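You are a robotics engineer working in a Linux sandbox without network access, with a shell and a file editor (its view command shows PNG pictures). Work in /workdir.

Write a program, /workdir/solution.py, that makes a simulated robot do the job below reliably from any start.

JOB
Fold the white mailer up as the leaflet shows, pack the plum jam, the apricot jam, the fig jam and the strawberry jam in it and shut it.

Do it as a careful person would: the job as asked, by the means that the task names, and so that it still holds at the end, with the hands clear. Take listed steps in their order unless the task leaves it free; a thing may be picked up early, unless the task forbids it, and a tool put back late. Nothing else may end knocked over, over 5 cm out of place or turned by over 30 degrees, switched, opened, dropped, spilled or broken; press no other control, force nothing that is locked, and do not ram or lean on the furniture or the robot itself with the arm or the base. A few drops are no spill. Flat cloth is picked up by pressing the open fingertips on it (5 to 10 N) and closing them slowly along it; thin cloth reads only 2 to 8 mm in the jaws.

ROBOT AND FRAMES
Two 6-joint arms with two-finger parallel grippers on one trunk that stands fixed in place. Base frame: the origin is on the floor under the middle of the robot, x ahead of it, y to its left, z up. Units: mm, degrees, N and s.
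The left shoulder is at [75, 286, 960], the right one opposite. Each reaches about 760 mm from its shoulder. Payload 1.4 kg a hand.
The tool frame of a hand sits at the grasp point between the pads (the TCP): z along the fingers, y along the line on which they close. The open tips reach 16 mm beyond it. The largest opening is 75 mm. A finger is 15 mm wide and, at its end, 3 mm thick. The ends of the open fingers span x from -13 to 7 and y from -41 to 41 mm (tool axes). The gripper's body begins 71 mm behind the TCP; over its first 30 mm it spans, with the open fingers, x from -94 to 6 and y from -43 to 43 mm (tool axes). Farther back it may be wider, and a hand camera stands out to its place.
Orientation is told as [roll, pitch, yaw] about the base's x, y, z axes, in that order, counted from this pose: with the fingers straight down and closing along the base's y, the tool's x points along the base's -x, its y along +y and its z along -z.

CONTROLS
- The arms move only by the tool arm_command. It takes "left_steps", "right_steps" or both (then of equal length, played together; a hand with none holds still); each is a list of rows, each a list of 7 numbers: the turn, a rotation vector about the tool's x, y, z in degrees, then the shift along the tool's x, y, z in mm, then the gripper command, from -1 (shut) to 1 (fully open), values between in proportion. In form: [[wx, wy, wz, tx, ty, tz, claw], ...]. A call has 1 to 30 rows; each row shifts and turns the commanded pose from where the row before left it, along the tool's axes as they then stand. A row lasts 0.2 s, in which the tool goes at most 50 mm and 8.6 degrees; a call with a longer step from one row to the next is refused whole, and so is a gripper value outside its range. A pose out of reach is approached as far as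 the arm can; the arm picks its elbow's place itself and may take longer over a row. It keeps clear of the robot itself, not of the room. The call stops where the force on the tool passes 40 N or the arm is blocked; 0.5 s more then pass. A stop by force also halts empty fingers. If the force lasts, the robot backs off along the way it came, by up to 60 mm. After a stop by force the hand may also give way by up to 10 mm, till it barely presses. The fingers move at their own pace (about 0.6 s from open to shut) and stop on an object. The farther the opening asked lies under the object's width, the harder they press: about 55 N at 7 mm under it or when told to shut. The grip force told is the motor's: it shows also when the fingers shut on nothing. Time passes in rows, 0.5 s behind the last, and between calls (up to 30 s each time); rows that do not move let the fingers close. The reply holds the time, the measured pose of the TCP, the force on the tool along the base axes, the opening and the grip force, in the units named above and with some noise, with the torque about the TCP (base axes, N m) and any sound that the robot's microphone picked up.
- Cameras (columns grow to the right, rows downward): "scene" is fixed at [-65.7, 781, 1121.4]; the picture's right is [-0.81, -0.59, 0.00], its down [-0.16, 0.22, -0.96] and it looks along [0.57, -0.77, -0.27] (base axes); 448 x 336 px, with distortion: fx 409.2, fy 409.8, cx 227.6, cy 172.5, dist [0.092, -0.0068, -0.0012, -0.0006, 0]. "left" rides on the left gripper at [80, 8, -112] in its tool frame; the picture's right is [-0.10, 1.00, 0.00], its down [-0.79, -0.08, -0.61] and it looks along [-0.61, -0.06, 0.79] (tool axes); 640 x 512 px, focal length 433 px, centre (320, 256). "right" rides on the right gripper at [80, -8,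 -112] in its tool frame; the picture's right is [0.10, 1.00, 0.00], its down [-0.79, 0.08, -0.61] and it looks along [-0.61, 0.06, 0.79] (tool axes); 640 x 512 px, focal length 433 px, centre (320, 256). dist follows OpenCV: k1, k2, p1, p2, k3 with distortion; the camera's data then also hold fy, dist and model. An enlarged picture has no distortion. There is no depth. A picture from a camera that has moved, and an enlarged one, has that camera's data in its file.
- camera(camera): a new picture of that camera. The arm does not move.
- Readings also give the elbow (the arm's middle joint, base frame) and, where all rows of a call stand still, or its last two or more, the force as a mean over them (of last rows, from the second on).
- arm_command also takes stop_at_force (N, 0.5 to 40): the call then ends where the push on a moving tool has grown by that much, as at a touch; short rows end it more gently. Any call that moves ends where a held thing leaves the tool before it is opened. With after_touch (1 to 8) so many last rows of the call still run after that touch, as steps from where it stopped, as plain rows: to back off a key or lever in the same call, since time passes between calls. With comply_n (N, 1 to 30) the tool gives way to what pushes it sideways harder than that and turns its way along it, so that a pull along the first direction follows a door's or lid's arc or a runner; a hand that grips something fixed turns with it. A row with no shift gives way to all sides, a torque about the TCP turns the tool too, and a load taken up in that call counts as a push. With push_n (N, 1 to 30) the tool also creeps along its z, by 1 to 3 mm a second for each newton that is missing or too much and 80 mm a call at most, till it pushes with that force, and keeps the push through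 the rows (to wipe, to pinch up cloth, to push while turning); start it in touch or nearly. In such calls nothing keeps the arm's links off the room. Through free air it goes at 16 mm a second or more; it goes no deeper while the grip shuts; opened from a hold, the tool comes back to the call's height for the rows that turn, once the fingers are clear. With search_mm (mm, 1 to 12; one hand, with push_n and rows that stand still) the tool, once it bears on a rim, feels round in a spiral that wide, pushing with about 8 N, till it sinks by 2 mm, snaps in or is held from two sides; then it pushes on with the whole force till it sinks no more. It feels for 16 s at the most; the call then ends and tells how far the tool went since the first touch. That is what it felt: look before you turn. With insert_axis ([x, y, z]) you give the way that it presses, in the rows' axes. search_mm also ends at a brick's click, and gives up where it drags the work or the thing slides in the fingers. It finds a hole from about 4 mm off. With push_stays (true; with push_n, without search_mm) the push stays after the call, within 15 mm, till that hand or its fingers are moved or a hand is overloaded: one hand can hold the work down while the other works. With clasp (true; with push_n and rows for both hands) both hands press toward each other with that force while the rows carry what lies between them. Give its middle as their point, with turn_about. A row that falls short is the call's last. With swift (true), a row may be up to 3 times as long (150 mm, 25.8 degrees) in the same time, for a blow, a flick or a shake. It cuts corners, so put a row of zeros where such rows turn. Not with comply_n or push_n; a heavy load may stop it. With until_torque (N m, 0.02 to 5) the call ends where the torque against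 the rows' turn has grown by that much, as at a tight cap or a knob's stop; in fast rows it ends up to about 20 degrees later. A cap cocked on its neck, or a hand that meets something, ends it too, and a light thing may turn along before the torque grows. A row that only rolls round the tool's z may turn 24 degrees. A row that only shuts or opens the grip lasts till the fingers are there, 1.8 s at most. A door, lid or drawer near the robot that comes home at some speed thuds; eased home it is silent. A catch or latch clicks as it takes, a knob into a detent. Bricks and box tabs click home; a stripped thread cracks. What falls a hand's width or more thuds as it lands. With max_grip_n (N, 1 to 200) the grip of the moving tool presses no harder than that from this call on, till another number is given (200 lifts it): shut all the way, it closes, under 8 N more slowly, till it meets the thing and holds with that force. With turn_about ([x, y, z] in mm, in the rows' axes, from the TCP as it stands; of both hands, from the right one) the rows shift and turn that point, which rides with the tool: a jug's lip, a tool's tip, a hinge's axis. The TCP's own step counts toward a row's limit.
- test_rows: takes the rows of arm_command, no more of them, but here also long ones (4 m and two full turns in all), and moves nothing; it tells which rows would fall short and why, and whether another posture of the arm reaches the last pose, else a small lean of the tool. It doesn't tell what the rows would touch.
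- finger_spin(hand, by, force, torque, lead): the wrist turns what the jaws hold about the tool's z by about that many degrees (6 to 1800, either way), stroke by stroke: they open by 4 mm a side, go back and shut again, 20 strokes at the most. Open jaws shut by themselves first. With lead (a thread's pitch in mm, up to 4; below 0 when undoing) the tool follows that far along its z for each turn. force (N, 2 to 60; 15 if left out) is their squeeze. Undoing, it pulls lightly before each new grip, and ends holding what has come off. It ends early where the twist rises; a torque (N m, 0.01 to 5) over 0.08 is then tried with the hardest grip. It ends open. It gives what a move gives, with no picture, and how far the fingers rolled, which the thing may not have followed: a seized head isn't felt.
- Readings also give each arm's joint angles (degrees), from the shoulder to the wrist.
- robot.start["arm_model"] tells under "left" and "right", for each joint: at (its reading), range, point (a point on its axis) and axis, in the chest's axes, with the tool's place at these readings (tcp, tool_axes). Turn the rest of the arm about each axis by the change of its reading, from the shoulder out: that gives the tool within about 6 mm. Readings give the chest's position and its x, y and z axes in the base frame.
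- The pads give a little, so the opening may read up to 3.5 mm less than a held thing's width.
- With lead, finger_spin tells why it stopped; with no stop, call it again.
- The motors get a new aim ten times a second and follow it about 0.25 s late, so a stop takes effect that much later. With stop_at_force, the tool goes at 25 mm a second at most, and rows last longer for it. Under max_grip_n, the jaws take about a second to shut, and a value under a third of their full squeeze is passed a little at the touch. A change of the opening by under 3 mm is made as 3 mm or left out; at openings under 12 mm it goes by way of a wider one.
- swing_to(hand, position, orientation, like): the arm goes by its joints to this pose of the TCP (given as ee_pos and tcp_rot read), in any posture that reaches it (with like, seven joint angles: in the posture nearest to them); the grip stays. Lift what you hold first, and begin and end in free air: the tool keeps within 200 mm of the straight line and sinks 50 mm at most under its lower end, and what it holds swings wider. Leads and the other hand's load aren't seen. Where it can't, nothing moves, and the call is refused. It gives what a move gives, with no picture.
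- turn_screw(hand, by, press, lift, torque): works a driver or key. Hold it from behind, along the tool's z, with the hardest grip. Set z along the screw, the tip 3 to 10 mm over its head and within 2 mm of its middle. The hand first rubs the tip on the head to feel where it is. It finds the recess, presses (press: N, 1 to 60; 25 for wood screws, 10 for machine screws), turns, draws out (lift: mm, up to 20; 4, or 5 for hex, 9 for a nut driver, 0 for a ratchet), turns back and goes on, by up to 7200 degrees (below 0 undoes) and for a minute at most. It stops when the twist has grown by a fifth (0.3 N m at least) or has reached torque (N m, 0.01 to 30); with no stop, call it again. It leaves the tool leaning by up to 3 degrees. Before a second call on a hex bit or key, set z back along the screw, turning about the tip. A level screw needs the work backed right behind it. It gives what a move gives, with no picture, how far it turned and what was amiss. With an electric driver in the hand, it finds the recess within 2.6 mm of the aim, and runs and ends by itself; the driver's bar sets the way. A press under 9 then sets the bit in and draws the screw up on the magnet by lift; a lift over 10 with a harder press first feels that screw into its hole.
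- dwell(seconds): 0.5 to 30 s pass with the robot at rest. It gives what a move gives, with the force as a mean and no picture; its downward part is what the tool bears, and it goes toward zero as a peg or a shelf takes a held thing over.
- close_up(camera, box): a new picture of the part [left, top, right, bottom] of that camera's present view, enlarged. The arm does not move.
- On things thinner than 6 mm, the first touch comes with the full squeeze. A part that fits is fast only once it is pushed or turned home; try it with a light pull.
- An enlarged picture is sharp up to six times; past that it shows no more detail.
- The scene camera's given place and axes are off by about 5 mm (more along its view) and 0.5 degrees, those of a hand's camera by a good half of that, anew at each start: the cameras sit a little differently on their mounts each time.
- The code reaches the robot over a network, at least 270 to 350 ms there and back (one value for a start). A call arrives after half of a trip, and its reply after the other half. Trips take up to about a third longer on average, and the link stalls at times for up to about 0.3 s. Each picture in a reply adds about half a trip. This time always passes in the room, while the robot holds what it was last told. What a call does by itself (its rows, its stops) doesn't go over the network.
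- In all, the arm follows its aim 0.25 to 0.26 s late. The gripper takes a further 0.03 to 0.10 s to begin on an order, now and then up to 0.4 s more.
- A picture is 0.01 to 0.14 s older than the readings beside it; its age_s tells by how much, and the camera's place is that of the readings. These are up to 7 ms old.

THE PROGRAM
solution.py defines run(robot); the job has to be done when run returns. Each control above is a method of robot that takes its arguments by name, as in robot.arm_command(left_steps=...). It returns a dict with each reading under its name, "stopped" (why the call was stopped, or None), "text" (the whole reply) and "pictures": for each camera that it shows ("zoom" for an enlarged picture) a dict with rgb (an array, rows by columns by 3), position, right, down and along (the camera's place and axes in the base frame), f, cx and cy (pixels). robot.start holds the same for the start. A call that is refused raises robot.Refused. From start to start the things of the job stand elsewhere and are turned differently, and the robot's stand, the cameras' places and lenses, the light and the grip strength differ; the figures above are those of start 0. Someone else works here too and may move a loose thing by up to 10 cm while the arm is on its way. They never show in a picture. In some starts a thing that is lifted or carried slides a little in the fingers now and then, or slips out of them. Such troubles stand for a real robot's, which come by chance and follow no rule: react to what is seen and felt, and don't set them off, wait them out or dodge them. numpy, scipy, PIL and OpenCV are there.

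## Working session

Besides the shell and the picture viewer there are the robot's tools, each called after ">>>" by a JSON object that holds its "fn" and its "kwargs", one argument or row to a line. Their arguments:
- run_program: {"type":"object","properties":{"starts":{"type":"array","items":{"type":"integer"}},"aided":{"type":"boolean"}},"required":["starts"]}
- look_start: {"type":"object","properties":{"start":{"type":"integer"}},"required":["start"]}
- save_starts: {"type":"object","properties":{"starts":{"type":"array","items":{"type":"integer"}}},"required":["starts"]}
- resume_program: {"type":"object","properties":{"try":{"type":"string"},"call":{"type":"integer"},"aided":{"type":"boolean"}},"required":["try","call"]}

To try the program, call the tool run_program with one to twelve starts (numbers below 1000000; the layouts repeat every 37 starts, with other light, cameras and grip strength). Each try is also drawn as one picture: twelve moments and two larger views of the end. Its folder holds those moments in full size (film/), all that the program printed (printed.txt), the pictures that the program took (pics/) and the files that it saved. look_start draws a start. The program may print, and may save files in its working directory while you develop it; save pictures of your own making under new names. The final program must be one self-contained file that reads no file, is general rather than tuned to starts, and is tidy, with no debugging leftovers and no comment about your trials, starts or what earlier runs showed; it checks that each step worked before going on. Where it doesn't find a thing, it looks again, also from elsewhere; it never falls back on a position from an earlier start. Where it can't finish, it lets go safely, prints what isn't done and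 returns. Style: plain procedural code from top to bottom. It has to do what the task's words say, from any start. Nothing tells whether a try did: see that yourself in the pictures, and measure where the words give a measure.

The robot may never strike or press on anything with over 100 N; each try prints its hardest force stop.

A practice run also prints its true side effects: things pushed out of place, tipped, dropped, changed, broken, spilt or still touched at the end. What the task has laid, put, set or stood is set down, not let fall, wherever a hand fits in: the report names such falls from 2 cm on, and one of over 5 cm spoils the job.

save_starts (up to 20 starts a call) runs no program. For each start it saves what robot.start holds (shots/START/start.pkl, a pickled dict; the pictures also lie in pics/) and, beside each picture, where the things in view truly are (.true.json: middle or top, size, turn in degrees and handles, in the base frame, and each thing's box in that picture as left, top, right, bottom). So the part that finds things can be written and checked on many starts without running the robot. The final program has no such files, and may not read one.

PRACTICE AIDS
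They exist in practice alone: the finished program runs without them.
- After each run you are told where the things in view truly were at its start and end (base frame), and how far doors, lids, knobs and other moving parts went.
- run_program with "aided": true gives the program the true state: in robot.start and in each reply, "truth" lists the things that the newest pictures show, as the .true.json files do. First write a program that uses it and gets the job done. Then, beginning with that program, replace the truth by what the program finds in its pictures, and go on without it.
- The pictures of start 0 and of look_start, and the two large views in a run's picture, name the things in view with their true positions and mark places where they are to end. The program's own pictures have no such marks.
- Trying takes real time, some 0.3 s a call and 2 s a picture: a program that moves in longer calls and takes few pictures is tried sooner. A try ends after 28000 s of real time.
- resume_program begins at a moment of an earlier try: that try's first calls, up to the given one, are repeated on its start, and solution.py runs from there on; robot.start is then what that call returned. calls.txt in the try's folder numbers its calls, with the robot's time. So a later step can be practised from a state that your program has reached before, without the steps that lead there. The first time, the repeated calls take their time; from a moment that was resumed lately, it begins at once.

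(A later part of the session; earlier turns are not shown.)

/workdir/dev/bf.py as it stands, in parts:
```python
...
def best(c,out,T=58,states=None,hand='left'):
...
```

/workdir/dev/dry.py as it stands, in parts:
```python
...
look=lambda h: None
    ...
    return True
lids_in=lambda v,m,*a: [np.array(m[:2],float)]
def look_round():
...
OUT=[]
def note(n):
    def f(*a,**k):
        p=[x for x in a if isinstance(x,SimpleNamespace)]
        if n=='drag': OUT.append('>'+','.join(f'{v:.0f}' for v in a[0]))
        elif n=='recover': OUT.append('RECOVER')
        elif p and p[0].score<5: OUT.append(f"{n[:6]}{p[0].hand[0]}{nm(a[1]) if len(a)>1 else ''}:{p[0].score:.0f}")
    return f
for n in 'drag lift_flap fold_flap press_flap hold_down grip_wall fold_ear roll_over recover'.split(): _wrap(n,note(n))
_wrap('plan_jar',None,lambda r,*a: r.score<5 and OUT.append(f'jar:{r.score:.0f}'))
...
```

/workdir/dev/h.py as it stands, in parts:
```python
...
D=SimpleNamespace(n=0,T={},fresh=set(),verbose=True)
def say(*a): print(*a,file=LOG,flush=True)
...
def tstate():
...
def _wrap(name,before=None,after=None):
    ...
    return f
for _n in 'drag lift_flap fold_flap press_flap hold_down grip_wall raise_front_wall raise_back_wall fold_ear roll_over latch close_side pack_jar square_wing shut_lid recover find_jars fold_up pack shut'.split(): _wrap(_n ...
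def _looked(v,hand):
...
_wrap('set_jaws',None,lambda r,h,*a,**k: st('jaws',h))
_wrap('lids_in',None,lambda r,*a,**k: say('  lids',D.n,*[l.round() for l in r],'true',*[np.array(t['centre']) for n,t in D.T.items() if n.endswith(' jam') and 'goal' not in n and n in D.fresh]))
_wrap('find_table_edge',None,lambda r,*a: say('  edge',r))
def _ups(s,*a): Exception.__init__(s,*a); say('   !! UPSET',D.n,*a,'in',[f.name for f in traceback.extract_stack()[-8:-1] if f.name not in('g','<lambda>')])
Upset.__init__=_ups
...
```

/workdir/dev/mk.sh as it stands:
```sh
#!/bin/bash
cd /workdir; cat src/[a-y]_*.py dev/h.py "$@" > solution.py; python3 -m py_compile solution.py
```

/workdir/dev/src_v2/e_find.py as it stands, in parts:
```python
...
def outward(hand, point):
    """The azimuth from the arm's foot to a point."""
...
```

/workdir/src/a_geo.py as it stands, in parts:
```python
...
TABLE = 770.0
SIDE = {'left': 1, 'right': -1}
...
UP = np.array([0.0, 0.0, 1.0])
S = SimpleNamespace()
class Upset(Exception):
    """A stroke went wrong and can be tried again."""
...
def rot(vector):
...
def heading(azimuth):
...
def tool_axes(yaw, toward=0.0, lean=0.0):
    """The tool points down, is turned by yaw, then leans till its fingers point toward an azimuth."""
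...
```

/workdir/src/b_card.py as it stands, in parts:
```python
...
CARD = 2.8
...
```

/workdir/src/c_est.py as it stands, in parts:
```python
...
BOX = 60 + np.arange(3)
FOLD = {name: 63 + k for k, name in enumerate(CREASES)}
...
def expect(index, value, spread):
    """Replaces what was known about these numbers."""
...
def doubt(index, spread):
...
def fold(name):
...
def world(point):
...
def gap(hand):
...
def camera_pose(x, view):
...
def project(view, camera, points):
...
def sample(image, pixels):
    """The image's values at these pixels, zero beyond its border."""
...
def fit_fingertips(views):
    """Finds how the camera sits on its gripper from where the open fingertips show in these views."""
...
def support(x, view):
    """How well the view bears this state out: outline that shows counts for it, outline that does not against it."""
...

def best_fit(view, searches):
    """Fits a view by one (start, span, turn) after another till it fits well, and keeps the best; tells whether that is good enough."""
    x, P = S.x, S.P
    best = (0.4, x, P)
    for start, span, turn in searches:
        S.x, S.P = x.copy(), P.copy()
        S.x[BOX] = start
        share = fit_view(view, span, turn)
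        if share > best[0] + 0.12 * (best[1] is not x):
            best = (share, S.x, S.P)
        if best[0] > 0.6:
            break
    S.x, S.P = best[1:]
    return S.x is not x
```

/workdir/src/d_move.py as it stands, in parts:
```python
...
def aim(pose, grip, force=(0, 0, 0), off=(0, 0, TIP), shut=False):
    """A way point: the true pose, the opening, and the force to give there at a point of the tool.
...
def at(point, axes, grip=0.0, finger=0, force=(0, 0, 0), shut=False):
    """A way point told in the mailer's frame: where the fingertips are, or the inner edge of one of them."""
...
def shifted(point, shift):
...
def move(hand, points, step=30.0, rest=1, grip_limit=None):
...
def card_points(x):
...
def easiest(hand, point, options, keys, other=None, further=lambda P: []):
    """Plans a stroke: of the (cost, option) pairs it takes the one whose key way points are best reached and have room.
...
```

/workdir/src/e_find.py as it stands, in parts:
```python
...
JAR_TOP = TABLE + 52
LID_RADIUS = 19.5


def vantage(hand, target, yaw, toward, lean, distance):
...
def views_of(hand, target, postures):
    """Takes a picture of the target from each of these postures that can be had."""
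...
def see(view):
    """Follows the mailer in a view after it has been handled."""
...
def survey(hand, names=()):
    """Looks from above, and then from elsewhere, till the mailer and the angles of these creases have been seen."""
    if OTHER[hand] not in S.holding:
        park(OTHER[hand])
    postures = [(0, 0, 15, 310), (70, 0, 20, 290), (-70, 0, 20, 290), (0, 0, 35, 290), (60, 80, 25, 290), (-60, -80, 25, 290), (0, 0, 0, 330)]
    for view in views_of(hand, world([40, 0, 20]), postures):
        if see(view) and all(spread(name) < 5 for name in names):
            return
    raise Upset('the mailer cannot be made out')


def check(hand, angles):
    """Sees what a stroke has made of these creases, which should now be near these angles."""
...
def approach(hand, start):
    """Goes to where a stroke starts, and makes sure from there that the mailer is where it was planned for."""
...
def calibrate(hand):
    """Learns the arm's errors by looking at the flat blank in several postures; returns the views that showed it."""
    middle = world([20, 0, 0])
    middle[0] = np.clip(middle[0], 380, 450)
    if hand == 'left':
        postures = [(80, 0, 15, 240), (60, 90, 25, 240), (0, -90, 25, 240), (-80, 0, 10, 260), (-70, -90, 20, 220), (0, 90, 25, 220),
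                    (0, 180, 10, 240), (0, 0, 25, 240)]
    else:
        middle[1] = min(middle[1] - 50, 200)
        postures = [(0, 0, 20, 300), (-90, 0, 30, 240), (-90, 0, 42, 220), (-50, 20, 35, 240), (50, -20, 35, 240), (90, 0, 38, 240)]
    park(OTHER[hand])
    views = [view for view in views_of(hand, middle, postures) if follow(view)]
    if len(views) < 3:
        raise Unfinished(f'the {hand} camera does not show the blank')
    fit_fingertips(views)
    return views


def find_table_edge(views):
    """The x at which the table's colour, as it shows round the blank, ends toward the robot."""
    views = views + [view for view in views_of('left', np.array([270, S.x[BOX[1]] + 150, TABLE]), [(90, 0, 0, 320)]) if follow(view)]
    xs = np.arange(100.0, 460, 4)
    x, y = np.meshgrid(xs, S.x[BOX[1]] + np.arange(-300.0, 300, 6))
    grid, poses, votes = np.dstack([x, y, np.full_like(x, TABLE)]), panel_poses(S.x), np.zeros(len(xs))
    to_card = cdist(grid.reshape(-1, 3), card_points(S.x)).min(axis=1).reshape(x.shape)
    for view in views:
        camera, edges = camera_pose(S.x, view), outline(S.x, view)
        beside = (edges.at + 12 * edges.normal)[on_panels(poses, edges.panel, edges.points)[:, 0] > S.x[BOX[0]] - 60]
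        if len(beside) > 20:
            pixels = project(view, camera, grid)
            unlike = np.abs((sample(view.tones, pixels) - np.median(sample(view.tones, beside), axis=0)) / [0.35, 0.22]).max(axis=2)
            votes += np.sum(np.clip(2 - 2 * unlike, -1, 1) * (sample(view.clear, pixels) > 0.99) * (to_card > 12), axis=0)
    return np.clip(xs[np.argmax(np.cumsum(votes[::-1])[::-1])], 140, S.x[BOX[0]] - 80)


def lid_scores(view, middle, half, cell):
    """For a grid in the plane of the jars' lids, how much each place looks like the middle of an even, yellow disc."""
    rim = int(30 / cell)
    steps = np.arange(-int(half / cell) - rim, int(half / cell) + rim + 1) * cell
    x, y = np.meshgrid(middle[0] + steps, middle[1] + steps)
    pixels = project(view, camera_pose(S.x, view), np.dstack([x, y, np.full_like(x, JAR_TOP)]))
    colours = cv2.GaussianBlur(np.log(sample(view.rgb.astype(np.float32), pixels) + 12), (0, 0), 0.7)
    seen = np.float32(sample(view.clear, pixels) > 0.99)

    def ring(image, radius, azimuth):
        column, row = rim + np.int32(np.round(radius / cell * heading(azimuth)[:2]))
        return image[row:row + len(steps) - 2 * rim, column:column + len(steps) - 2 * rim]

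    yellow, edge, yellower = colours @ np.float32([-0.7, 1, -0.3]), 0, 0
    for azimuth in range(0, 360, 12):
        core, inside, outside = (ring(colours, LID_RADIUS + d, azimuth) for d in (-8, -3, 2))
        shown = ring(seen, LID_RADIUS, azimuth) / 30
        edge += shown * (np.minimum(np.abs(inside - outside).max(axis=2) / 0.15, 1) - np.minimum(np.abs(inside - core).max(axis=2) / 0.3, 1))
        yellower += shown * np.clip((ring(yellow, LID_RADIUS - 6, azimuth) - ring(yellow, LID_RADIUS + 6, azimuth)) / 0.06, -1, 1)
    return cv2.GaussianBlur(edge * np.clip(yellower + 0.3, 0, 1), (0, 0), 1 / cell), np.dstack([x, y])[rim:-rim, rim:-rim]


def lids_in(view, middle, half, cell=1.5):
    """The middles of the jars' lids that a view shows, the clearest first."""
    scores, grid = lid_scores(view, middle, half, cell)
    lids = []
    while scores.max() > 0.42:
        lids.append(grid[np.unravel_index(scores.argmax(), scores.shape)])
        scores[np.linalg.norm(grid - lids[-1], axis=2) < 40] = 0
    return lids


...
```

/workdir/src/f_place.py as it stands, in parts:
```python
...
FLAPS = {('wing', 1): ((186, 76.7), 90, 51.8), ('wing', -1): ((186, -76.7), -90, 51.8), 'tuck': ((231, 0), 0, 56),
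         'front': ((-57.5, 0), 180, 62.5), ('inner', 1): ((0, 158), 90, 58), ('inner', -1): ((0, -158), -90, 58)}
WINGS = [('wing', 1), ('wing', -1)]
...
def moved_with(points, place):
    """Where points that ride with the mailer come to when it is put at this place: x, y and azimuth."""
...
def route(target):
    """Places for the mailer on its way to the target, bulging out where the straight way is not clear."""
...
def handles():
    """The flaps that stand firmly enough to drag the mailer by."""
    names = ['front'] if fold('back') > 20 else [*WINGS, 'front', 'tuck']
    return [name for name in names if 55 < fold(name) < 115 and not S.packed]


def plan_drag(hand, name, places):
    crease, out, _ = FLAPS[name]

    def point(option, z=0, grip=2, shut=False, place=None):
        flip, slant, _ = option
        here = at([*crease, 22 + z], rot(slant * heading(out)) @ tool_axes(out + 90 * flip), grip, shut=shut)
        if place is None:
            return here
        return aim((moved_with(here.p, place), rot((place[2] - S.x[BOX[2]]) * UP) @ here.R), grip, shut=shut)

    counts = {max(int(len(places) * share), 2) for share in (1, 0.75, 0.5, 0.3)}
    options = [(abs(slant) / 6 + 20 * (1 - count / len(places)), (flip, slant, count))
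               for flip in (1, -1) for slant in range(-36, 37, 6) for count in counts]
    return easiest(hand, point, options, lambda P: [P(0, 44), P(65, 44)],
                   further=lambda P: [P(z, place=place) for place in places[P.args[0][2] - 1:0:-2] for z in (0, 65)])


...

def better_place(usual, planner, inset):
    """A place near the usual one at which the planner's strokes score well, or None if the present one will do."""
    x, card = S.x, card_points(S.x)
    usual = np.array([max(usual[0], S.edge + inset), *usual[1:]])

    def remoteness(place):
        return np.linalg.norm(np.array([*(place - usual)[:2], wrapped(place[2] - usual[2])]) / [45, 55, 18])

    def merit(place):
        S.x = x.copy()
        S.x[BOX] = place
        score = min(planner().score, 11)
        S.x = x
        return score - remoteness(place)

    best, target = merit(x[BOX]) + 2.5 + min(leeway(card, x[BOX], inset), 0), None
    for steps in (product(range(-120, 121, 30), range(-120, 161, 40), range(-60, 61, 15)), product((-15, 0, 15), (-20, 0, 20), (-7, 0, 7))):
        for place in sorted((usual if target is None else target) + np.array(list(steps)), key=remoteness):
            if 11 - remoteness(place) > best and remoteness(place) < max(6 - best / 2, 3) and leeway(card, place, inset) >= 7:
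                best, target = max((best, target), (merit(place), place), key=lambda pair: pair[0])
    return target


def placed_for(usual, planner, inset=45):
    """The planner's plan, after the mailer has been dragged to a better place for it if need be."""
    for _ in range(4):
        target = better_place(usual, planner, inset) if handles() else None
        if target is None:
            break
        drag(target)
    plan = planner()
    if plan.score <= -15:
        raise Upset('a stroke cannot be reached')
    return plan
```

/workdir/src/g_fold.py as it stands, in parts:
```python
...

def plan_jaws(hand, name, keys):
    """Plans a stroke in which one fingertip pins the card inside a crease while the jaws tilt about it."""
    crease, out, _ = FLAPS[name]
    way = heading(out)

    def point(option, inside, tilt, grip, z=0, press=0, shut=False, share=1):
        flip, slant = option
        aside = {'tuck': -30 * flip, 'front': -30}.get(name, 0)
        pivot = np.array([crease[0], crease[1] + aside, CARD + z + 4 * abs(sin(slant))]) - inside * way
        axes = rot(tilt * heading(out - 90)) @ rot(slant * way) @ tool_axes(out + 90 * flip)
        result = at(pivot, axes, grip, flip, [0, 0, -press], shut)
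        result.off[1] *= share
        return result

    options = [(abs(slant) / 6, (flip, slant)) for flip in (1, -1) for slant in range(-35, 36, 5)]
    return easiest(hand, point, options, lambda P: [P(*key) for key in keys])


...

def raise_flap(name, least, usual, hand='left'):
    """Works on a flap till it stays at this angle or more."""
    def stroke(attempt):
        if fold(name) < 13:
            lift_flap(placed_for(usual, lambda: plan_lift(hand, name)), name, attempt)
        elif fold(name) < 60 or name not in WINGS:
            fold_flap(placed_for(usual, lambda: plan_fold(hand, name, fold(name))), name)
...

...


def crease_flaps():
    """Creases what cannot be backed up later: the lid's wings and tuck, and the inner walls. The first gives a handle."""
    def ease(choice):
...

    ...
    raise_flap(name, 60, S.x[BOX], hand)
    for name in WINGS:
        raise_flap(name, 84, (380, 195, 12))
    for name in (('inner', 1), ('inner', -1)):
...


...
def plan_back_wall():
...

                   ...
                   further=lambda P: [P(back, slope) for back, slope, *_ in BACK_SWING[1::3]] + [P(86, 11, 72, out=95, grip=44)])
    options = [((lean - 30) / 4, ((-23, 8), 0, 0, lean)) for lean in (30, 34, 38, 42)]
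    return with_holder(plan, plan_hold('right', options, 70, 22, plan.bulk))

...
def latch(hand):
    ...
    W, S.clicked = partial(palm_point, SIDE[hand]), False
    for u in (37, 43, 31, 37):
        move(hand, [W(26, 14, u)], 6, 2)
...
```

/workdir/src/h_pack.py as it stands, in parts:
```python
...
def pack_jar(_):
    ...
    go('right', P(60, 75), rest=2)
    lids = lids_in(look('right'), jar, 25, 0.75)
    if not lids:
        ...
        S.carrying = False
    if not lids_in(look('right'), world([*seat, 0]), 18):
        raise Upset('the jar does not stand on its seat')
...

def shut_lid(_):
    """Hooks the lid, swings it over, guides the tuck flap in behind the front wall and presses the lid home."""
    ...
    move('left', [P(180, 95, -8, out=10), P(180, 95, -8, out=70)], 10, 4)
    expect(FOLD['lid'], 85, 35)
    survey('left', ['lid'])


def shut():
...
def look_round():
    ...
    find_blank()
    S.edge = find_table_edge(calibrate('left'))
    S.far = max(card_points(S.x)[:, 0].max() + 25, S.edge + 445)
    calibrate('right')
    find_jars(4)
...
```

```bash
cd /workdir && python3 - <<'E'
def sub(p,a,b,n=1):
    s=open(p).read(); assert a in s,(p,a); open(p,'w').write(s.replace(a,b) if n==0 else s.replace(a,b,n))
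def between(p,a,b,new):
    s=open(p).read(); i=s.index(a); j=s.index(b,i); open(p,'w').write(s[:i]+new+s[j:])
between('src/e_find.py','def find_table_edge','def lid_scores','''def find_table_edge():
    """The x of the table's near edge: the farthest line across the bare table at which the colour changes for good."""
    xs = np.arange(120.0, S.x[BOX[0]] - 40, 2)
    x, y = np.meshgrid(xs, S.x[BOX[1]] + np.arange(-300.0, 400, 4))
    grid = np.dstack([x, y, np.full_like(x, TABLE)])
    bare = cdist(grid.reshape(-1, 3), card_points(S.x)).min(axis=1).reshape(x.shape) > 12
    for view in views_of('left', np.array([270, S.x[BOX[1]] + 150, TABLE]), [(90, 0, 0, 320), (110, 0, 10, 300), (70, 0, 0, 300)]):
        pixels = project(view, camera_pose(S.x, view), grid)
        tones, seen = sample(view.tones, pixels) / [0.35, 0.2], bare & (sample(view.clear, pixels) > 0.99)
        steps = [np.abs(np.roll(tones, k, axis=1) - np.roll(tones, -k, axis=1)).max(axis=2) for k in (2, 4)]
        seen = np.roll(seen, 4, axis=1) & np.roll(seen, -4, axis=1)
        shares = np.sum(np.clip(np.min(steps, axis=0), 0, 1) * seen, axis=0) / np.maximum(seen.sum(axis=0), 35)
        if np.any(shares[4:-4] > 0.85):
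            return xs[4:-4][shares[4:-4] > 0.85].max()
    return card_points(S.x)[:, 0].min() + 30


''')
sub('src/e_find.py','''by looking at the flat blank in several postures; returns the views that showed it."""''','''by looking at the flat blank in several postures."""''')
sub('src/e_find.py','''    fit_fingertips(views)
    return views
''','''    fit_fingertips(views)
''')
sub('src/h_pack.py',"    S.edge = find_table_edge(calibrate('left'))\n","    calibrate('left')\n    S.edge = find_table_edge()\n")
sub('src/e_find.py','def lids_in(view, middle, half, cell=1.5):','def lids_in(view, middle, half, cell=1.5, least=0.42):')
sub('src/e_find.py','while scores.max() > 0.42:','while scores.max() > least:')
sub('src/h_pack.py',"lids_in(look('right'), jar, 25, 0.75)","lids_in(look('right'), jar, 20, 0.75, 0.22)")
sub('src/h_pack.py',"lids_in(look('right'), world([*seat, 0]), 18)","lids_in(look('right'), world([*seat, 0]), 18, least=0.3)")
between('src/c_est.py','def best_fit','    x, P = S.x, S.P\n','''def best_fit(view, searches):
    """Fits a view by one (start, span, turn) after another till it fits well, and tells whether it does.

    The wider a search is, the better its fit has to be to count.
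    """
''')
sub('src/c_est.py',"if share > best[0] + 0.12 * (best[1] is not x):","if share > best[0] + 0.17 * (span > 20):")
sub('src/g_fold.py',"((-23, 8), 0, 0, lean)","((-23, -5), 0, 0, lean)")
sub('src/g_fold.py',"for u in (37, 43, 31, 37):","for u in (35, 30, 38, 27, 33):")
# sliding the flat blank
between('src/f_place.py','def plan_drag','def better_place','''def riding(point, place):
    """What a way point becomes when the mailer is put at a place."""
    if place is None:
        return point
    return aim((moved_with(point.p, place), rot((place[2] - S.x[BOX[2]]) * UP) @ point.R), point.grip, point.force, point.off, point.shut)


def stretches(places):
    """Pairs of cost and count for going through all of these places, or only the first ones."""
    return {(20 * (1 - count / len(places)), count) for count in (max(int(len(places) * share), 2) for share in (1, 0.75, 0.5, 0.3))}


def plan_slide(hand, places):
    def point(option, z=0, force=0, place=None):
        spot, yaw, lean, _ = option
        azimuth = outward(hand, world([*spot, 0])) - S.x[BOX[2]] + yaw
        return riding(at([*spot, CARD + z], tool_axes(azimuth, azimuth, lean), 70, 0, [0, 0, -force]), place)

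    options = [(cost + abs(yaw) / 20 + abs(lean - 15) / 8 + np.hypot(spot[0] - 50, spot[1]) / 40, (spot, yaw, lean, count))
               for spot in product((50, 0, -35), (0, 45, -45)) for yaw in (0, -30, 30) for lean in (5, 15, 25, 35) for cost, count in stretches(places)]
    return easiest(hand, point, options, lambda P: [P(0, 14), P(90)],
                   further=lambda P: [P(z, force, place) for place in places[P.args[0][3] - 1:0:-2] for z, force in ((0, 14), (90, 0))])


def slide(target):
    """Presses the open fingertips on the blank and slides it toward a place."""
    places = route(target)
    plan = max((plan_slide(hand, places) for hand in SIDE), key=lambda plan: plan.score + 3 * (plan.hand == 'left'))
    hand, places = plan.hand, places[1:plan.option[3]]
    approach(hand, lambda: plan.point(90))
    way = [plan.point(0, 14, place) for place in places]
    move(hand, [plan.point(12), plan.point(-1), plan.point(0, 14)], 15, 2)
    doubt(BOX, (30, 30, 10))
    move(hand, way, 10, 2)
    S.x[BOX] = places[-1]
    move(hand, [shifted(way[-1], 4 * UP), shifted(way[-1], 90 * UP)], 15)
    survey(hand)


def plan_drag(hand, name, places):
    crease, out, _ = FLAPS[name]

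    def point(option, z=0, grip=2, shut=False, place=None):
        flip, slant, _ = option
        return riding(at([*crease, 22 + z], rot(slant * heading(out)) @ tool_axes(out + 90 * flip), grip, shut=shut), place)

    options = [(cost + abs(slant) / 6, (flip, slant, count)) for flip in (1, -1) for slant in range(-36, 37, 6) for cost, count in stretches(places)]
    return easiest(hand, point, options, lambda P: [P(0, 44), P(65, 44)],
                   further=lambda P: [P(z, place=place) for place in places[P.args[0][2] - 1:0:-2] for z in (0, 65)])


def drag(target):
    """Drags the mailer by a standing flap toward a place, as far as one grip allows."""
    places = route(target)
    plan = max((plan_drag(hand, name, places) for hand in SIDE for name in handles()),
               key=lambda plan: plan.score + 3 * (plan.hand == 'left'))
    hand, P, places = plan.hand, plan.point, places[1:plan.option[2]]
    approach(hand, lambda: P(65, 44))
    move(hand, [P(0, 44)], 15)
    move(hand, [P(shut=True)], 15, 5, 30)
    if gap(hand) < 1.2:
        raise Upset('the jaws missed the flap')
    doubt(BOX, (30, 30, 10))
    move(hand, [P(2, shut=True, place=place) for place in places], 12, 2)
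    S.x[BOX] = places[-1]
    move(hand, [P(), P(0, 40), P(0, 40), P(65, 44)], 15, 2, 200)
    check(hand, {})


''')
sub('src/f_place.py','''        target = better_place(usual, planner, inset) if handles() else None
        if target is None:
            break
        drag(target)
''','''        target = None if S.packed else better_place(usual, planner, inset)
        if target is None:
            break
        (drag if handles() else slide)(target)
''')
sub('src/f_place.py',"< 115 and not S.packed]","< 115]")
between('src/g_fold.py','''    """Creases what cannot be backed up later''','    for name in WINGS:\n        raise_flap','''    """Creases what cannot be backed up later: the lid's wings and tuck, and the inner walls."""
''')
sub('src/g_fold.py',"raise_flap(name, 84, (380, 195, 12))","raise_flap(name, 84, (365, 195, 12))")
sub('src/g_fold.py',"def raise_flap(name, least, usual, hand='left'):","def raise_flap(name, least, usual):")
s=open('src/g_fold.py').read(); i=s.index('def raise_flap'); j=s.index('def crease_flaps'); s=s[:i]+s[i:j].replace('(hand, name',"('left', name")+s[j:]; open('src/g_fold.py','w').write(s)
# the lid
sub('src/h_pack.py','''    expect(FOLD['lid'], 85, 35)
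    survey('left', ['lid'])
''','''    check_lid()
''')
sub('src/h_pack.py','def shut_lid(_):','''def check_lid():
    """Sees how far the lid is shut. That takes two views, as a lid that is shut shows few edges of its own."""
    angles = np.arange(-80.0, 92, 3)
    scores = []
    for view in views_of('left', world([0, 0, 40]), SURVEY):
        expect(FOLD['lid'], 88, 40)
        if see(view):
            scores.append([support(np.where(np.arange(len(S.x)) == FOLD['lid'], angle, S.x), view) for angle in angles])
        if len(scores) == 2:
            return expect(FOLD['lid'], angles[np.argmax(np.sum(scores, axis=0))], 3)
    expect(FOLD['lid'], 30, 50)
    raise Upset('the lid cannot be made out')


def shut_lid(_):''')
sub('src/e_find.py','''    postures = [(0, 0, 15, 310), (70, 0, 20, 290), (-70, 0, 20, 290), (0, 0, 35, 290), (60, 80, 25, 290), (-60, -80, 25, 290), (0, 0, 0, 330)]
    for view in views_of(hand, world([40, 0, 20]), postures):''','''    for view in views_of(hand, world([40, 0, 20]), SURVEY):''')
sub('src/e_find.py','LID_RADIUS = 19.5\n','''LID_RADIUS = 19.5
SURVEY = [(0, 0, 15, 310), (70, 0, 20, 290), (-70, 0, 20, 290), (0, 0, 35, 290), (60, 80, 25, 290), (-60, -80, 25, 290), (0, 0, 0, 330)]
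''')
sub('dev/h.py',"'drag lift_flap","'slide drag lift_flap")
sub('dev/h.py',"def _ups(","_wrap('check_lid',None,lambda r: say('  lid seen at',fold('lid'),tstate()))\ndef _ups(")
sub('dev/h.py',"""say('  lids',D.n,*[l.round() for l in r],'true',*[np.array(t['centre']) for n,t in D.T.items() if n.endswith(' jam') and 'goal' not in n and n in D.fresh]))""","""say('  lids',D.n,*[l.round() for l in r],'best %.2f'%lid_scores(a[0],a[1],a[2],1.5)[0].max(),'true',*[np.array(t['centre']) for n,t in D.T.items() if n.endswith(' jam') and 'goal' not in n and n in D.fresh]))""")
sub('dev/dry.py',"if n=='drag': OUT.append('>'+","if n in('drag','slide'): OUT.append('>'+'s'*(n=='slide')+")
sub('dev/dry.py',"for n in 'drag lift_flap","check_lid=lambda: None\nfor n in 'slide drag lift_flap")
E
dev/mk.sh && (timeout 500 python3 dev/dry.py 8 16 32 27 4 > /tmp/d1.txt 2>&1 & timeout 500 python3 dev/dry.py 0 2 19 21 1 13 > /tmp/d2.txt 2>&1; wait; cat /tmp/d1.txt /tmp/d2.txt)
```

```text
Traceback (most recent call last):
  File "/workdir/dev/dry.py", line 53, in <module>
    OUT.clear(); t=time.time(); f=Fake(); run(f)
                                          ~~~^^^
  File "<string>", line 1951, in run
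  File "<string>", line 1856, in run
  File "<string>", line 1918, in g
  File "<string>", line 1730, in pack
  File "<string>", line 1088, in until
  File "<string>", line 1918, in g
  File "<string>", line 1723, in pack_jar
TypeError: <lambda>() got an unexpected keyword argument 'least'
Traceback (most recent call last):
  File "/workdir/dev/dry.py", line 53, in <module>
    OUT.clear(); t=time.time(); f=Fake(); run(f)
                                          ~~~^^^
  File "<string>", line 1951, in run
  File "<string>", line 1856, in run
  File "<string>", line 1918, in g
  File "<string>", line 1730, in pack
  File "<string>", line 1088, in until
  File "<string>", line 1918, in g
  File "<string>", line 1723, in pack_jar
TypeError: <lambda>() got an unexpected keyword argument 'least'
```

```bash
cd /workdir && sed -i 's/^lids_in=lambda v,m,\*a:/lids_in=lambda v,m,*a,**k:/' dev/dry.py && (timeout 500 python3 dev/dry.py 8 16 32 27 4 > /tmp/d1.txt 2>&1 & timeout 500 python3 dev/dry.py 0 2 19 21 1 13 > /tmp/d2.txt 2>&1; wait; cat /tmp/d1.txt /tmp/d2.txt)
```

```text
8 e336 f791 t960 cpu8 >s381,195,12 >381,255,-3 >381,185,62 >390,160,22 >390,195,0 >441,100,52 lid:8
16 e336 f781 t951 cpu8 >s381,195,12 >381,255,-3 >381,185,62 >390,160,22 >390,195,0 >441,100,52 lid:8
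32 e336 f781 t951 cpu8 >s381,195,12 >381,255,-3 >381,185,62 >390,160,22 >390,195,0 >441,100,52 lid:8
Stopped because the right side wall is not locked. Not done: folding the mailer up, packing the jars, shutting the lid.
27 e336 f781 t451 cpu13 >381,255,-11 >385,260,30 >381,205,69 >405,240,30 RECOVER
4 e336 f781 t945 cpu9 >381,195,12 >381,255,-3 >381,185,62 >390,160,22 >390,195,0 >441,100,52 lid:8
0 e236 f681 t958 cpu7 >s365,195,12 >350,195,12 >360,185,62 >390,160,22 >390,195,0 >400,100,52 lid:11
2 e286 f768 t934 cpu7 >350,195,12 >360,185,62 >390,160,22 >390,195,0 >400,100,52 lid:11
19 e236 f681 t951 cpu8 >s365,195,12 >350,195,12 >360,185,62 >390,160,22 >375,195,0 >400,100,52 lid:11
21 e336 f781 t952 cpu10 >s381,195,12 >381,255,-3 >381,185,62 >390,160,22 >390,215,0 >441,100,52 lid:8
1 e186 f631 t937 cpu7 >360,185,62 >375,180,22 >390,195,0 >400,100,52 lid:11
13 e336 f781 t951 cpu9 >s381,195,12 >381,255,-3 >381,185,62 >390,160,22 >390,195,0 >441,100,52 lid:8
```

>>> {"fn": "run_program", "kwargs": {
  "starts": [8,53,58,19,1,87,5,44,26,83,12,68],
  "aided": true
}}

```text
start 8: the program ran to its end; ended at 1320 s after 496 calls; force stops 0; side effects: none; picture: runs/079_start8/film.png
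truly, at the start (base frame, mm): white mailer middle [478.0, 158.0, 771.0], turned -91.0 degrees; plum jam middle [534.0, -306.0, 799.0], turned 113.0 degrees; white mailer inside top [482.0, 158.0, 773.0], turned -91.0 degrees; apricot jam middle [518.0, -227.0, 799.0], turned 89.0 degrees; fig jam middle [440.0, -243.0, 799.0], turned 113.0 degrees; strawberry jam middle [455.0, -321.0, 799.0], turned 89.0 degrees; white mailer right front ear middle [388.0, 49.0, 771.0], turned to -0.0 degrees (shut 90.0, open 0.0); white mailer front wall middle [389.0, 160.0, 771.0], turned to 0.0 degrees (shut 90.0, open 0.0); white mailer right outer wall middle [475.0, 38.0, 771.0], turned to -0.0 degrees (shut 90.0, open 0.0); white mailer right wall top middle [474.0, 3.0, 771.0], turned to 0.0 degrees (shut 90.0, open 0.0); white mailer right inner wall middle [473.0, -31.0, 771.0], turned to 0.0 degrees (shut 90.0, open 0.0); white mailer left front ear middle [392.0, 270.0, 771.0], turned to -0.0 degrees (shut 90.0, open 0.0); white mailer right back ear middle [563.0, 45.0, 771.0], turned to -0.0 degrees (shut 90.0, open 0.0); white mailer left outer wall middle [480.0, 278.0, 771.0], turned to -0.0 degrees (shut 90.0, open 0.0); white mailer back wall middle [567.0, 156.0, 771.0], turned to -0.0 degrees (shut 90.0, open 0.0); white mailer left wall top middle [481.0, 313.0, 771.0], turned to 0.0 degrees (shut 90.0, open 0.0)
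truly, at the end (base frame, mm): white mailer middle [444.0, 87.0, 771.0], turned -34.0 degrees; white mailer left wall top middle [374.0, 135.0, 835.0], turned to 90.0 degrees (shut 90.0, open 0.0); white mailer lid middle [445.0, 88.0, 832.0], turned to 91.4 degrees (shut 90.0, open 0.0); white mailer left lid wing middle [381.0, 131.0, 809.0], turned to 89.0 degrees (shut 90.0, open 0.0); white mailer left front ear middle [356.0, 108.0, 802.0], turned to 89.5 degrees (shut 90.0, open 0.0); white mailer left outer wall middle [371.0, 137.0, 803.0], turned to 89.6 degrees (shut 90.0, open 0.0); white mailer front wall middle [412.0, 39.0, 803.0], turned to 89.3 degrees (shut 90.0, open 0.0); white mailer tuck flap middle [414.0, 42.0, 802.0], turned to 88.2 degrees (shut 90.0, open 0.0); white mailer back wall middle [476.0, 135.0, 803.0], turned to 90.9 degrees (shut 90.0, open 0.0); white mailer right wall top middle [515.0, 40.0, 835.0], turned to 86.7 degrees (shut 90.0, open 0.0); white mailer right lid wing middle [509.0, 46.0, 809.0], turned to 90.9 degrees (shut 90.0, open 0.0); white mailer right inner wall middle [512.0, 42.0, 804.0], turned to 92.6 degrees (shut 90.0, open 0.0); white mailer right outer wall middle [518.0, 38.0, 803.0], turned to 89.6 degrees (shut 90.0, open 0.0); jam tray middle [487.0, -274.0, 776.0], turned 101.0 degrees
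truly, parts that move: white mailer right front ear turns from 90 (shut) to 0 (open) degrees: -0 at the start, -53 to 163.7 on the way, 89.5 at the end; white mailer front wall turns from 90 (shut) to 0 (open) degrees: 0 at the start, 0 to 155.9 on the way, 89.3 at the end; white mailer right outer wall turns from 90 (shut) to 0 (open) degrees: -0 at the start, -0.1 to 90.5 on the way, 89.6 at the end; white mailer right wall top turns from 90 (shut) to 0 (open) degrees: 0 at the start, -0.3 to 90.1 on the way, 86.7 at the end; white mailer right inner wall turns from 90 (shut) to 0 (open) degrees: 0 at the start, 0 to 128.9 on the way, 92.6 at the end; white mailer left front ear turns from 90 (shut) to 0 (open) degrees: -0 at the start, -53 to 167.5 on the way, 89.5 at the end; white mailer right back ear turns from 90 (shut) to 0 (open) degrees: -0 at the start, -40.4 to 171.7 on the way, 89.5 at the end; white mailer left outer wall turns from 90 (shut) to 0 (open) degrees: -0 at the start, -1.7 to 90.3 on the way, 89.6 at the end

start 53: the program ran to its end; ended at 1263 s after 451 calls; force stops 0; side effects: none; picture: runs/079_start53/film.png
truly, at the start (base frame, mm): white mailer middle [446.0, 113.0, 771.0], turned -78.0 degrees; plum jam middle [574.0, -175.0, 799.0], turned -173.0 degrees; white mailer inside top [450.0, 114.0, 773.0], turned -78.0 degrees; apricot jam middle [494.0, -168.0, 799.0], turned 163.0 degrees; fig jam middle [488.0, -248.0, 799.0], turned -173.0 degrees; strawberry jam middle [568.0, -254.0, 799.0], turned 163.0 degrees; white mailer front wall middle [359.0, 95.0, 771.0], turned to 0.0 degrees (shut 90.0, open 0.0); white mailer right front ear middle [382.0, -13.0, 771.0], turned to -0.0 degrees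 (shut 90.0, open 0.0); white mailer left front ear middle [338.0, 203.0, 771.0], turned to -0.0 degrees (shut 90.0, open 0.0); white mailer right outer wall middle [470.0, -5.0, 771.0], turned to -0.0 degrees (shut 90.0, open 0.0); white mailer right wall top middle [477.0, -39.0, 771.0], turned to 0.0 degrees (shut 90.0, open 0.0); white mailer left outer wall middle [421.0, 230.0, 771.0], turned to -0.0 degrees (shut 90.0, open 0.0); white mailer right inner wall middle [484.0, -72.0, 771.0], turned to 0.0 degrees (shut 90.0, open 0.0); white mailer left wall top middle [414.0, 265.0, 771.0], turned to 0.0 degrees (shut 90.0, open 0.0); white mailer back wall middle [533.0, 131.0, 771.0], turned to -0.0 degrees (shut 90.0, open 0.0); white mailer right back ear middle [554.0, 22.0, 771.0], turned to -0.0 degrees (shut 90.0, open 0.0)
truly, at the end (base frame, mm): white mailer middle [407.0, 39.0, 771.0], turned -42.0 degrees; white mailer left wall top middle [344.0, 96.0, 835.0], turned to 79.4 degrees (shut 90.0, open 0.0); white mailer lid middle [408.0, 39.0, 834.0], turned to 90.0 degrees (shut 90.0, open 0.0); white mailer left lid wing middle [350.0, 91.0, 810.0], turned to 89.0 degrees (shut 90.0, open 0.0); white mailer left front ear middle [323.0, 72.0, 802.0], turned to 89.5 degrees (shut 90.0, open 0.0); white mailer left inner wall middle [347.0, 93.0, 805.0], turned to 99.9 degrees (shut 90.0, open 0.0); white mailer left outer wall middle [342.0, 98.0, 803.0], turned to 89.7 degrees (shut 90.0, open 0.0); white mailer tuck flap middle [371.0, -2.0, 805.0], turned to 89.7 degrees (shut 90.0, open 0.0); white mailer front wall middle [369.0, -4.0, 803.0], turned to 89.4 degrees (shut 90.0, open 0.0); white mailer back wall middle [445.0, 81.0, 803.0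], turned to 90.9 degrees (shut 90.0, open 0.0); white mailer right wall top middle [471.0, -18.0, 835.0], turned to 83.6 degrees (shut 90.0, open 0.0); white mailer right lid wing middle [465.0, -12.0, 810.0], turned to 89.0 degrees (shut 90.0, open 0.0); white mailer right inner wall middle [468.0, -15.0, 804.0], turned to 95.8 degrees (shut 90.0, open 0.0); white mailer right outer wall middle [473.0, -20.0, 803.0], turned to 89.6 degrees (shut 90.0, open 0.0); jam tray middle [531.0, -211.0, 776.0], turned 175.0 degrees
truly, parts that move: white mailer front wall turns from 90 (shut) to 0 (open) degrees: 0 at the start, 0 to 158.3 on the way, 89.4 at the end; white mailer right front ear turns from 90 (shut) to 0 (open) degrees: -0 at the start, -61.2 to 166.4 on the way, 89.5 at the end; white mailer left front ear turns from 90 (shut) to 0 (open) degrees: -0 at the start, -61.2 to 164.5 on the way, 89.5 at the end; white mailer right outer wall turns from 90 (shut) to 0 (open) degrees: -0 at the start, -0.1 to 90.4 on the way, 89.6 at the end; white mailer right wall top turns from 90 (shut) to 0 (open) degrees: 0 at the start, 0 to 87.4 on the way, 83.6 at the end; white mailer left outer wall turns from 90 (shut) to 0 (open) degrees: -0 at the start, -0.8 to 89.8 on the way, 89.7 at the end; white mailer right inner wall turns from 90 (shut) to 0 (open) degrees: 0 at the start, 0 to 124.5 on the way, 95.8 at the end; white mailer left wall top turns from 90 (shut) to 0 (open) degrees: 0 at the start, -0.9 to 82.3 on the way, 79.4 at the end

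start 58: the program ran to its end; ended at 1792 s after 538 calls; force stops 0; side effects: jam box front is still touched; picture: runs/079_start58/film.png
truly, at the start (base frame, mm): white mailer middle [525.0, 167.0, 771.0], turned 51.0 degrees; plum jam middle [485.0, -204.0, 799.0], turned 89.0 degrees; white mailer inside top [522.0, 169.0, 773.0], turned 51.0 degrees; apricot jam middle [503.0, -126.0, 799.0], turned 65.0 degrees; fig jam middle [425.0, -108.0, 799.0], turned 89.0 degrees; strawberry jam middle [407.0, -186.0, 799.0], turned 65.0 degrees; white mailer left lid wing middle [324.0, 202.0, 771.0], turned to 0.0 degrees (shut 90.0, open 0.0); white mailer left back ear middle [387.0, 137.0, 771.0], turned to 0.0 degrees (shut 90.0, open 0.0); white mailer left inner wall middle [404.0, 21.0, 771.0], turned to 0.0 degrees (shut 90.0, open 0.0); white mailer left wall top middle [426.0, 47.0, 771.0], turned to 0.0 degrees (shut 90.0, open 0.0); white mailer left outer wall middle [448.0, 74.0, 771.0], turned to -0.0 degrees (shut 90.0, open 0.0); white mailer lid middle [389.0, 279.0, 771.0], turned to -0.0 degrees (shut 90.0, open 0.0); white mailer tuck flap middle [324.0, 332.0, 771.0], turned to 0.0 degrees (shut 90.0, open 0.0); white mailer back wall middle [456.0, 223.0, 771.0], turned to -0.0 degrees (shut 90.0, open 0.0); white mailer left front ear middle [522.0, 26.0, 771.0], turned to -0.0 degrees (shut 90.0, open 0.0); white mailer right lid wing middle [452.0, 356.0, 771.0], turned to 0.0 degrees (shut 90.0, open 0.0)
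truly, at the end (base frame, mm): plum jam middle [485.0, -204.0, 799.0], turned 89.0 degrees; apricot jam middle [503.0, -126.0, 799.0], turned 65.0 degrees; fig jam middle [425.0, -108.0, 799.0], turned 89.0 degrees; strawberry jam middle [407.0, -186.0, 799.0], turned 65.0 degrees; jam tray middle [455.0, -156.0, 776.0], turned 77.0 degrees
truly, parts that move: white mailer left lid wing turns from 90 (shut) to 0 (open) degrees: 0 at the start, 0 to 0 on the way, 0 at the end; white mailer left back ear turns from 90 (shut) to 0 (open) degrees: 0 at the start, 0 to 0.1 on the way, 0.1 at the end; white mailer left inner wall turns from 90 (shut) to 0 (open) degrees: 0 at the start, 0 to 0 on the way, 0 at the end; white mailer left wall top turns from 90 (shut) to 0 (open) degrees: 0 at the start, 0 to 0 on the way, 0 at the end; white mailer left outer wall turns from 90 (shut) to 0 (open) degrees: -0 at the start, -0.3 to -0 on the way, -0.3 at the end; white mailer lid turns from 90 (shut) to 0 (open) degrees: -0 at the start, -0.7 to -0 on the way, -0.7 at the end; white mailer tuck flap turns from 90 (shut) to 0 (open) degrees: 0 at the start, 0 to 0 on the way, -0 at the end; white mailer back wall turns from 90 (shut) to 0 (open) degrees: -0 at the start, -1.2 to -0 on the way, -1.2 at the end
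Stopped because a flap of the blank could not be raised. Not done: folding the mailer up, packing the jars, shutting the lid.

start 19: the program ran to its end; ended at 110 s after 40 calls; force stops 0; side effects: none; picture: runs/079_start19/film.png
truly, at the start (base frame, mm): white mailer middle [395.0, 258.0, 771.0], turned -19.0 degrees; plum jam middle [496.0, -205.0, 799.0], turned 95.0 degrees; white mailer inside top [397.0, 262.0, 773.0], turned -19.0 degrees; apricot jam middle [506.0, -126.0, 799.0], turned 71.0 degrees; fig jam middle [426.0, -115.0, 799.0], turned 95.0 degrees; strawberry jam middle [416.0, -195.0, 799.0], turned 71.0 degrees; white mailer left front ear middle [262.0, 212.0, 771.0], turned to -0.0 degrees (shut 90.0, open 0.0); white mailer front wall middle [366.0, 175.0, 771.0], turned to 0.0 degrees (shut 90.0, open 0.0); white mailer left outer wall middle [282.0, 298.0, 771.0], turned to -0.0 degrees (shut 90.0, open 0.0); white mailer left wall top middle [249.0, 310.0, 771.0], turned to -0.0 degrees (shut 90.0, open 0.0); white mailer right front ear middle [470.0, 139.0, 771.0], turned to -0.0 degrees (shut 90.0, open 0.0); white mailer left inner wall middle [217.0, 321.0, 771.0], turned to -0.0 degrees (shut 90.0, open 0.0); white mailer right outer wall middle [509.0, 218.0, 771.0], turned to -0.0 degrees (shut 90.0, open 0.0); white mailer left back ear middle [320.0, 378.0, 771.0], turned to 0.0 degrees (shut 90.0, open 0.0); white mailer back wall middle [425.0, 342.0, 771.0], turned to -0.0 degrees (shut 90.0, open 0.0); white mailer right wall top middle [541.0, 207.0, 771.0], turned to 0.0 degrees (shut 90.0, open 0.0)
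truly, at the end (base frame, mm): white mailer middle [395.0, 258.0, 771.0], turned -19.0 degrees; plum jam middle [496.0, -205.0, 799.0], turned 95.0 degrees; white mailer inside top [397.0, 262.0, 773.0], turned -19.0 degrees; apricot jam middle [506.0, -126.0, 799.0], turned 71.0 degrees; fig jam middle [426.0, -115.0, 799.0], turned 95.0 degrees; strawberry jam middle [416.0, -195.0, 799.0], turned 71.0 degrees; white mailer front wall middle [366.0, 175.0, 771.0], turned to 0.0 degrees (shut 90.0, open 0.0); white mailer right front ear middle [470.0, 139.0, 771.0], turned to -0.0 degrees (shut 90.0, open 0.0); white mailer left lid wing middle [360.0, 459.0, 771.0], turned to 0.0 degrees (shut 90.0, open 0.0); white mailer left front ear middle [262.0, 212.0, 771.0], turned to -0.0 degrees (shut 90.0, open 0.0); white mailer right outer wall middle [509.0, 218.0, 771.0], turned to -0.0 degrees (shut 90.0, open 0.0); white mailer left back ear middle [320.0, 378.0, 771.0], turned to 0.0 degrees (shut 90.0, open 0.0); white mailer right wall top middle [541.0, 207.0, 771.0], turned to 0.0 degrees (shut 90.0, open 0.0); white mailer right inner wall middle [574.0, 195.0, 771.0], turned to 0.0 degrees (shut 90.0, open 0.0); white mailer left wall top middle [249.0, 310.0, 771.0], turned to -0.0 degrees (shut 90.0, open 0.0); white mailer left inner wall middle [217.0, 321.0, 771.0], turned to -0.0 degrees (shut 90.0, open 0.0)
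truly, parts that move: white mailer left front ear turns from 90 (shut) to 0 (open) degrees: -0 at the start, -0 to -0 on the way, -0 at the end; white mailer front wall turns from 90 (shut) to 0 (open) degrees: 0 at the start, 0 to 0 on the way, 0 at the end; white mailer left outer wall turns from 90 (shut) to 0 (open) degrees: -0 at the start, -0 to -0 on the way, -0 at the end; white mailer left wall top turns from 90 (shut) to 0 (open) degrees: -0 at the start, -0 to -0 on the way, -0 at the end; white mailer right front ear turns from 90 (shut) to 0 (open) degrees: -0 at the start, -0 to -0 on the way, -0 at the end; white mailer left inner wall turns from 90 (shut) to 0 (open) degrees: -0 at the start, -0 to -0 on the way, -0 at the end; white mailer right outer wall turns from 90 (shut) to 0 (open) degrees: -0 at the start, -0 to -0 on the way, -0 at the end; white mailer left back ear turns from 90 (shut) to 0 (open) degrees: 0 at the start, 0 to 0 on the way, 0 at the end
Stopped because the right camera does not show the blank. Not done: finding the things, folding the mailer up, packing the jars, shutting the lid.

start 1: the program ran to its end; ended at 805 s after 274 calls; force stops 0; side effects: none; picture: runs/079_start1/film.png
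truly, at the start (base frame, mm): white mailer middle [315.0, 119.0, 771.0], turned -90.0 degrees; plum jam middle [465.0, -314.0, 799.0], turned -174.0 degrees; white mailer inside top [319.0, 119.0, 773.0], turned -90.0 degrees; apricot jam middle [386.0, -305.0, 799.0], turned 162.0 degrees; fig jam middle [377.0, -385.0, 799.0], turned -174.0 degrees; strawberry jam middle [457.0, -393.0, 799.0], turned 162.0 degrees; white mailer right outer wall middle [315.0, -1.0, 771.0], turned to -0.0 degrees (shut 90.0, open 0.0); white mailer right front ear middle [227.0, 9.0, 771.0], turned to -0.0 degrees (shut 90.0, open 0.0); white mailer right wall top middle [315.0, -36.0, 771.0], turned to -0.0 degrees (shut 90.0, open 0.0); white mailer right inner wall middle [315.0, -70.0, 771.0], turned to 0.0 degrees (shut 90.0, open 0.0); white mailer front wall middle [226.0, 119.0, 771.0], turned to 0.0 degrees (shut 90.0, open 0.0); white mailer right back ear middle [402.0, 9.0, 771.0], turned to -0.0 degrees (shut 90.0, open 0.0); jam tray middle [421.0, -349.0, 776.0], turned 174.0 degrees; white mailer back wall middle [404.0, 119.0, 771.0], turned to -0.0 degrees (shut 90.0, open 0.0); white mailer right lid wing middle [492.0, 19.0, 771.0], turned to 0.0 degrees (shut 90.0, open 0.0); white mailer left front ear middle [227.0, 230.0, 771.0], turned to -0.0 degrees (shut 90.0, open 0.0)
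truly, at the end (base frame, mm): white mailer middle [377.0, 178.0, 772.0], turned -69.0 degrees; plum jam middle [465.0, -314.0, 799.0], turned -174.0 degrees; white mailer inside top [380.0, 180.0, 773.0], turned -69.0 degrees; apricot jam middle [386.0, -305.0, 799.0], turned 162.0 degrees; fig jam middle [377.0, -385.0, 799.0], turned -174.0 degrees; strawberry jam middle [457.0, -393.0, 799.0], turned 162.0 degrees; white mailer front wall middle [316.0, 155.0, 802.0], turned to 76.6 degrees (shut 90.0, open 0.0); white mailer left front ear middle [269.0, 253.0, 798.0], turned to -24.2 degrees (shut 90.0, open 0.0); white mailer left outer wall middle [334.0, 290.0, 772.0], turned to 0.2 degrees (shut 90.0, open 0.0); white mailer left lid wing middle [494.0, 314.0, 843.0], turned to 68.9 degrees (shut 90.0, open 0.0); white mailer left back ear middle [416.0, 311.0, 787.0], turned to 0.2 degrees (shut 90.0, open 0.0); white mailer back wall middle [456.0, 208.0, 787.0], turned to 30.3 degrees (shut 90.0, open 0.0); white mailer left wall top middle [322.0, 323.0, 772.0], turned to -0.8 degrees (shut 90.0, open 0.0); white mailer left inner wall middle [310.0, 354.0, 781.0], turned to 18.2 degrees (shut 90.0, open 0.0); white mailer lid middle [531.0, 236.0, 822.0], turned to -10.7 degrees (shut 90.0, open 0.0); white mailer right lid wing middle [551.0, 161.0, 844.0], turned to 89.0 degrees (shut 90.0, open 0.0)
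truly, parts that move: white mailer right outer wall turns from 90 (shut) to 0 (open) degrees: -0 at the start, -0.1 to 0.8 on the way, 0.1 at the end; white mailer right front ear turns from 90 (shut) to 0 (open) degrees: -0 at the start, -55 to 0.1 on the way, -24.2 at the end; white mailer right wall top turns from 90 (shut) to 0 (open) degrees: -0 at the start, -0.9 to 1.6 on the way, -0.2 at the end; white mailer right inner wall turns from 90 (shut) to 0 (open) degrees: 0 at the start, 0 to 48.3 on the way, 21.3 at the end; white mailer front wall turns from 90 (shut) to 0 (open) degrees: 0 at the start, 0 to 156.5 on the way, 76.6 at the end; white mailer right back ear turns from 90 (shut) to 0 (open) degrees: -0 at the start, -0 to 0.2 on the way, 0.2 at the end; white mailer back wall turns from 90 (shut) to 0 (open) degrees: -0 at the start, -0.1 to 86.2 on the way, 30.3 at the end; white mailer right lid wing turns from 90 (shut) to 0 (open) degrees: 0 at the start, 0 to 163.3 on the way, 89 at the end
Stopped because the right side wall is not locked. Not done: folding the mailer up, packing the jars, shutting the lid.

start 87: the program ran to its end; ended at 1148 s after 418 calls; force stops 0; side effects: none; picture: runs/079_start87/film.png
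truly, at the start (base frame, mm): white mailer middle [476.0, 174.0, 771.0], turned -118.0 degrees; plum jam middle [539.0, -139.0, 799.0], turned -120.0 degrees; white mailer inside top [480.0, 173.0, 773.0], turned -118.0 degrees; apricot jam middle [486.0, -198.0, 799.0], turned -144.0 degrees; fig jam middle [545.0, -252.0, 799.0], turned -120.0 degrees; strawberry jam middle [599.0, -193.0, 799.0], turned -144.0 degrees; white mailer right front ear middle [347.0, 118.0, 771.0], turned to -0.0 degrees (shut 90.0, open 0.0); white mailer right inner wall middle [387.0, 8.0, 771.0], turned to 0.0 degrees (shut 90.0, open 0.0); white mailer right wall top middle [403.0, 38.0, 771.0], turned to 0.0 degrees (shut 90.0, open 0.0); white mailer right outer wall middle [419.0, 69.0, 771.0], turned to -0.0 degrees (shut 90.0, open 0.0); white mailer front wall middle [398.0, 216.0, 771.0], turned to 0.0 degrees (shut 90.0, open 0.0); jam tray middle [542.0, -196.0, 776.0], turned -132.0 degrees; white mailer right back ear middle [501.0, 36.0, 771.0], turned to 0.0 degrees (shut 90.0, open 0.0); white mailer back wall middle [555.0, 132.0, 771.0], turned to -0.0 degrees (shut 90.0, open 0.0); white mailer left front ear middle [451.0, 313.0, 771.0], turned to -0.0 degrees (shut 90.0, open 0.0); white mailer right lid wing middle [585.0, 3.0, 771.0], turned to 0.0 degrees (shut 90.0, open 0.0)
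truly, at the end (base frame, mm): white mailer middle [441.0, 95.0, 771.0], turned -39.0 degrees; white mailer left wall top middle [375.0, 149.0, 835.0], turned to 80.8 degrees (shut 90.0, open 0.0); white mailer lid middle [442.0, 96.0, 834.0], turned to 89.9 degrees (shut 90.0, open 0.0); white mailer left lid wing middle [381.0, 144.0, 810.0], turned to 89.0 degrees (shut 90.0, open 0.0); white mailer left front ear middle [355.0, 123.0, 802.0], turned to 89.5 degrees (shut 90.0, open 0.0); white mailer left inner wall middle [378.0, 146.0, 805.0], turned to 98.5 degrees (shut 90.0, open 0.0); white mailer tuck flap middle [407.0, 52.0, 805.0], turned to 89.8 degrees (shut 90.0, open 0.0); white mailer left outer wall middle [372.0, 151.0, 803.0], turned to 89.6 degrees (shut 90.0, open 0.0); white mailer front wall middle [405.0, 50.0, 803.0], turned to 89.3 degrees (shut 90.0, open 0.0); white mailer back wall middle [477.0, 140.0, 803.0], turned to 90.9 degrees (shut 90.0, open 0.0); white mailer right wall top middle [508.0, 42.0, 835.0], turned to 84.5 degrees (shut 90.0, open 0.0); white mailer right lid wing middle [501.0, 47.0, 810.0], turned to 90.6 degrees (shut 90.0, open 0.0); white mailer right inner wall middle [505.0, 44.0, 804.0], turned to 94.8 degrees (shut 90.0, open 0.0); white mailer right outer wall middle [510.0, 40.0, 803.0], turned to 89.6 degrees (shut 90.0, open 0.0); jam tray middle [542.0, -196.0, 776.0], turned -132.0 degrees
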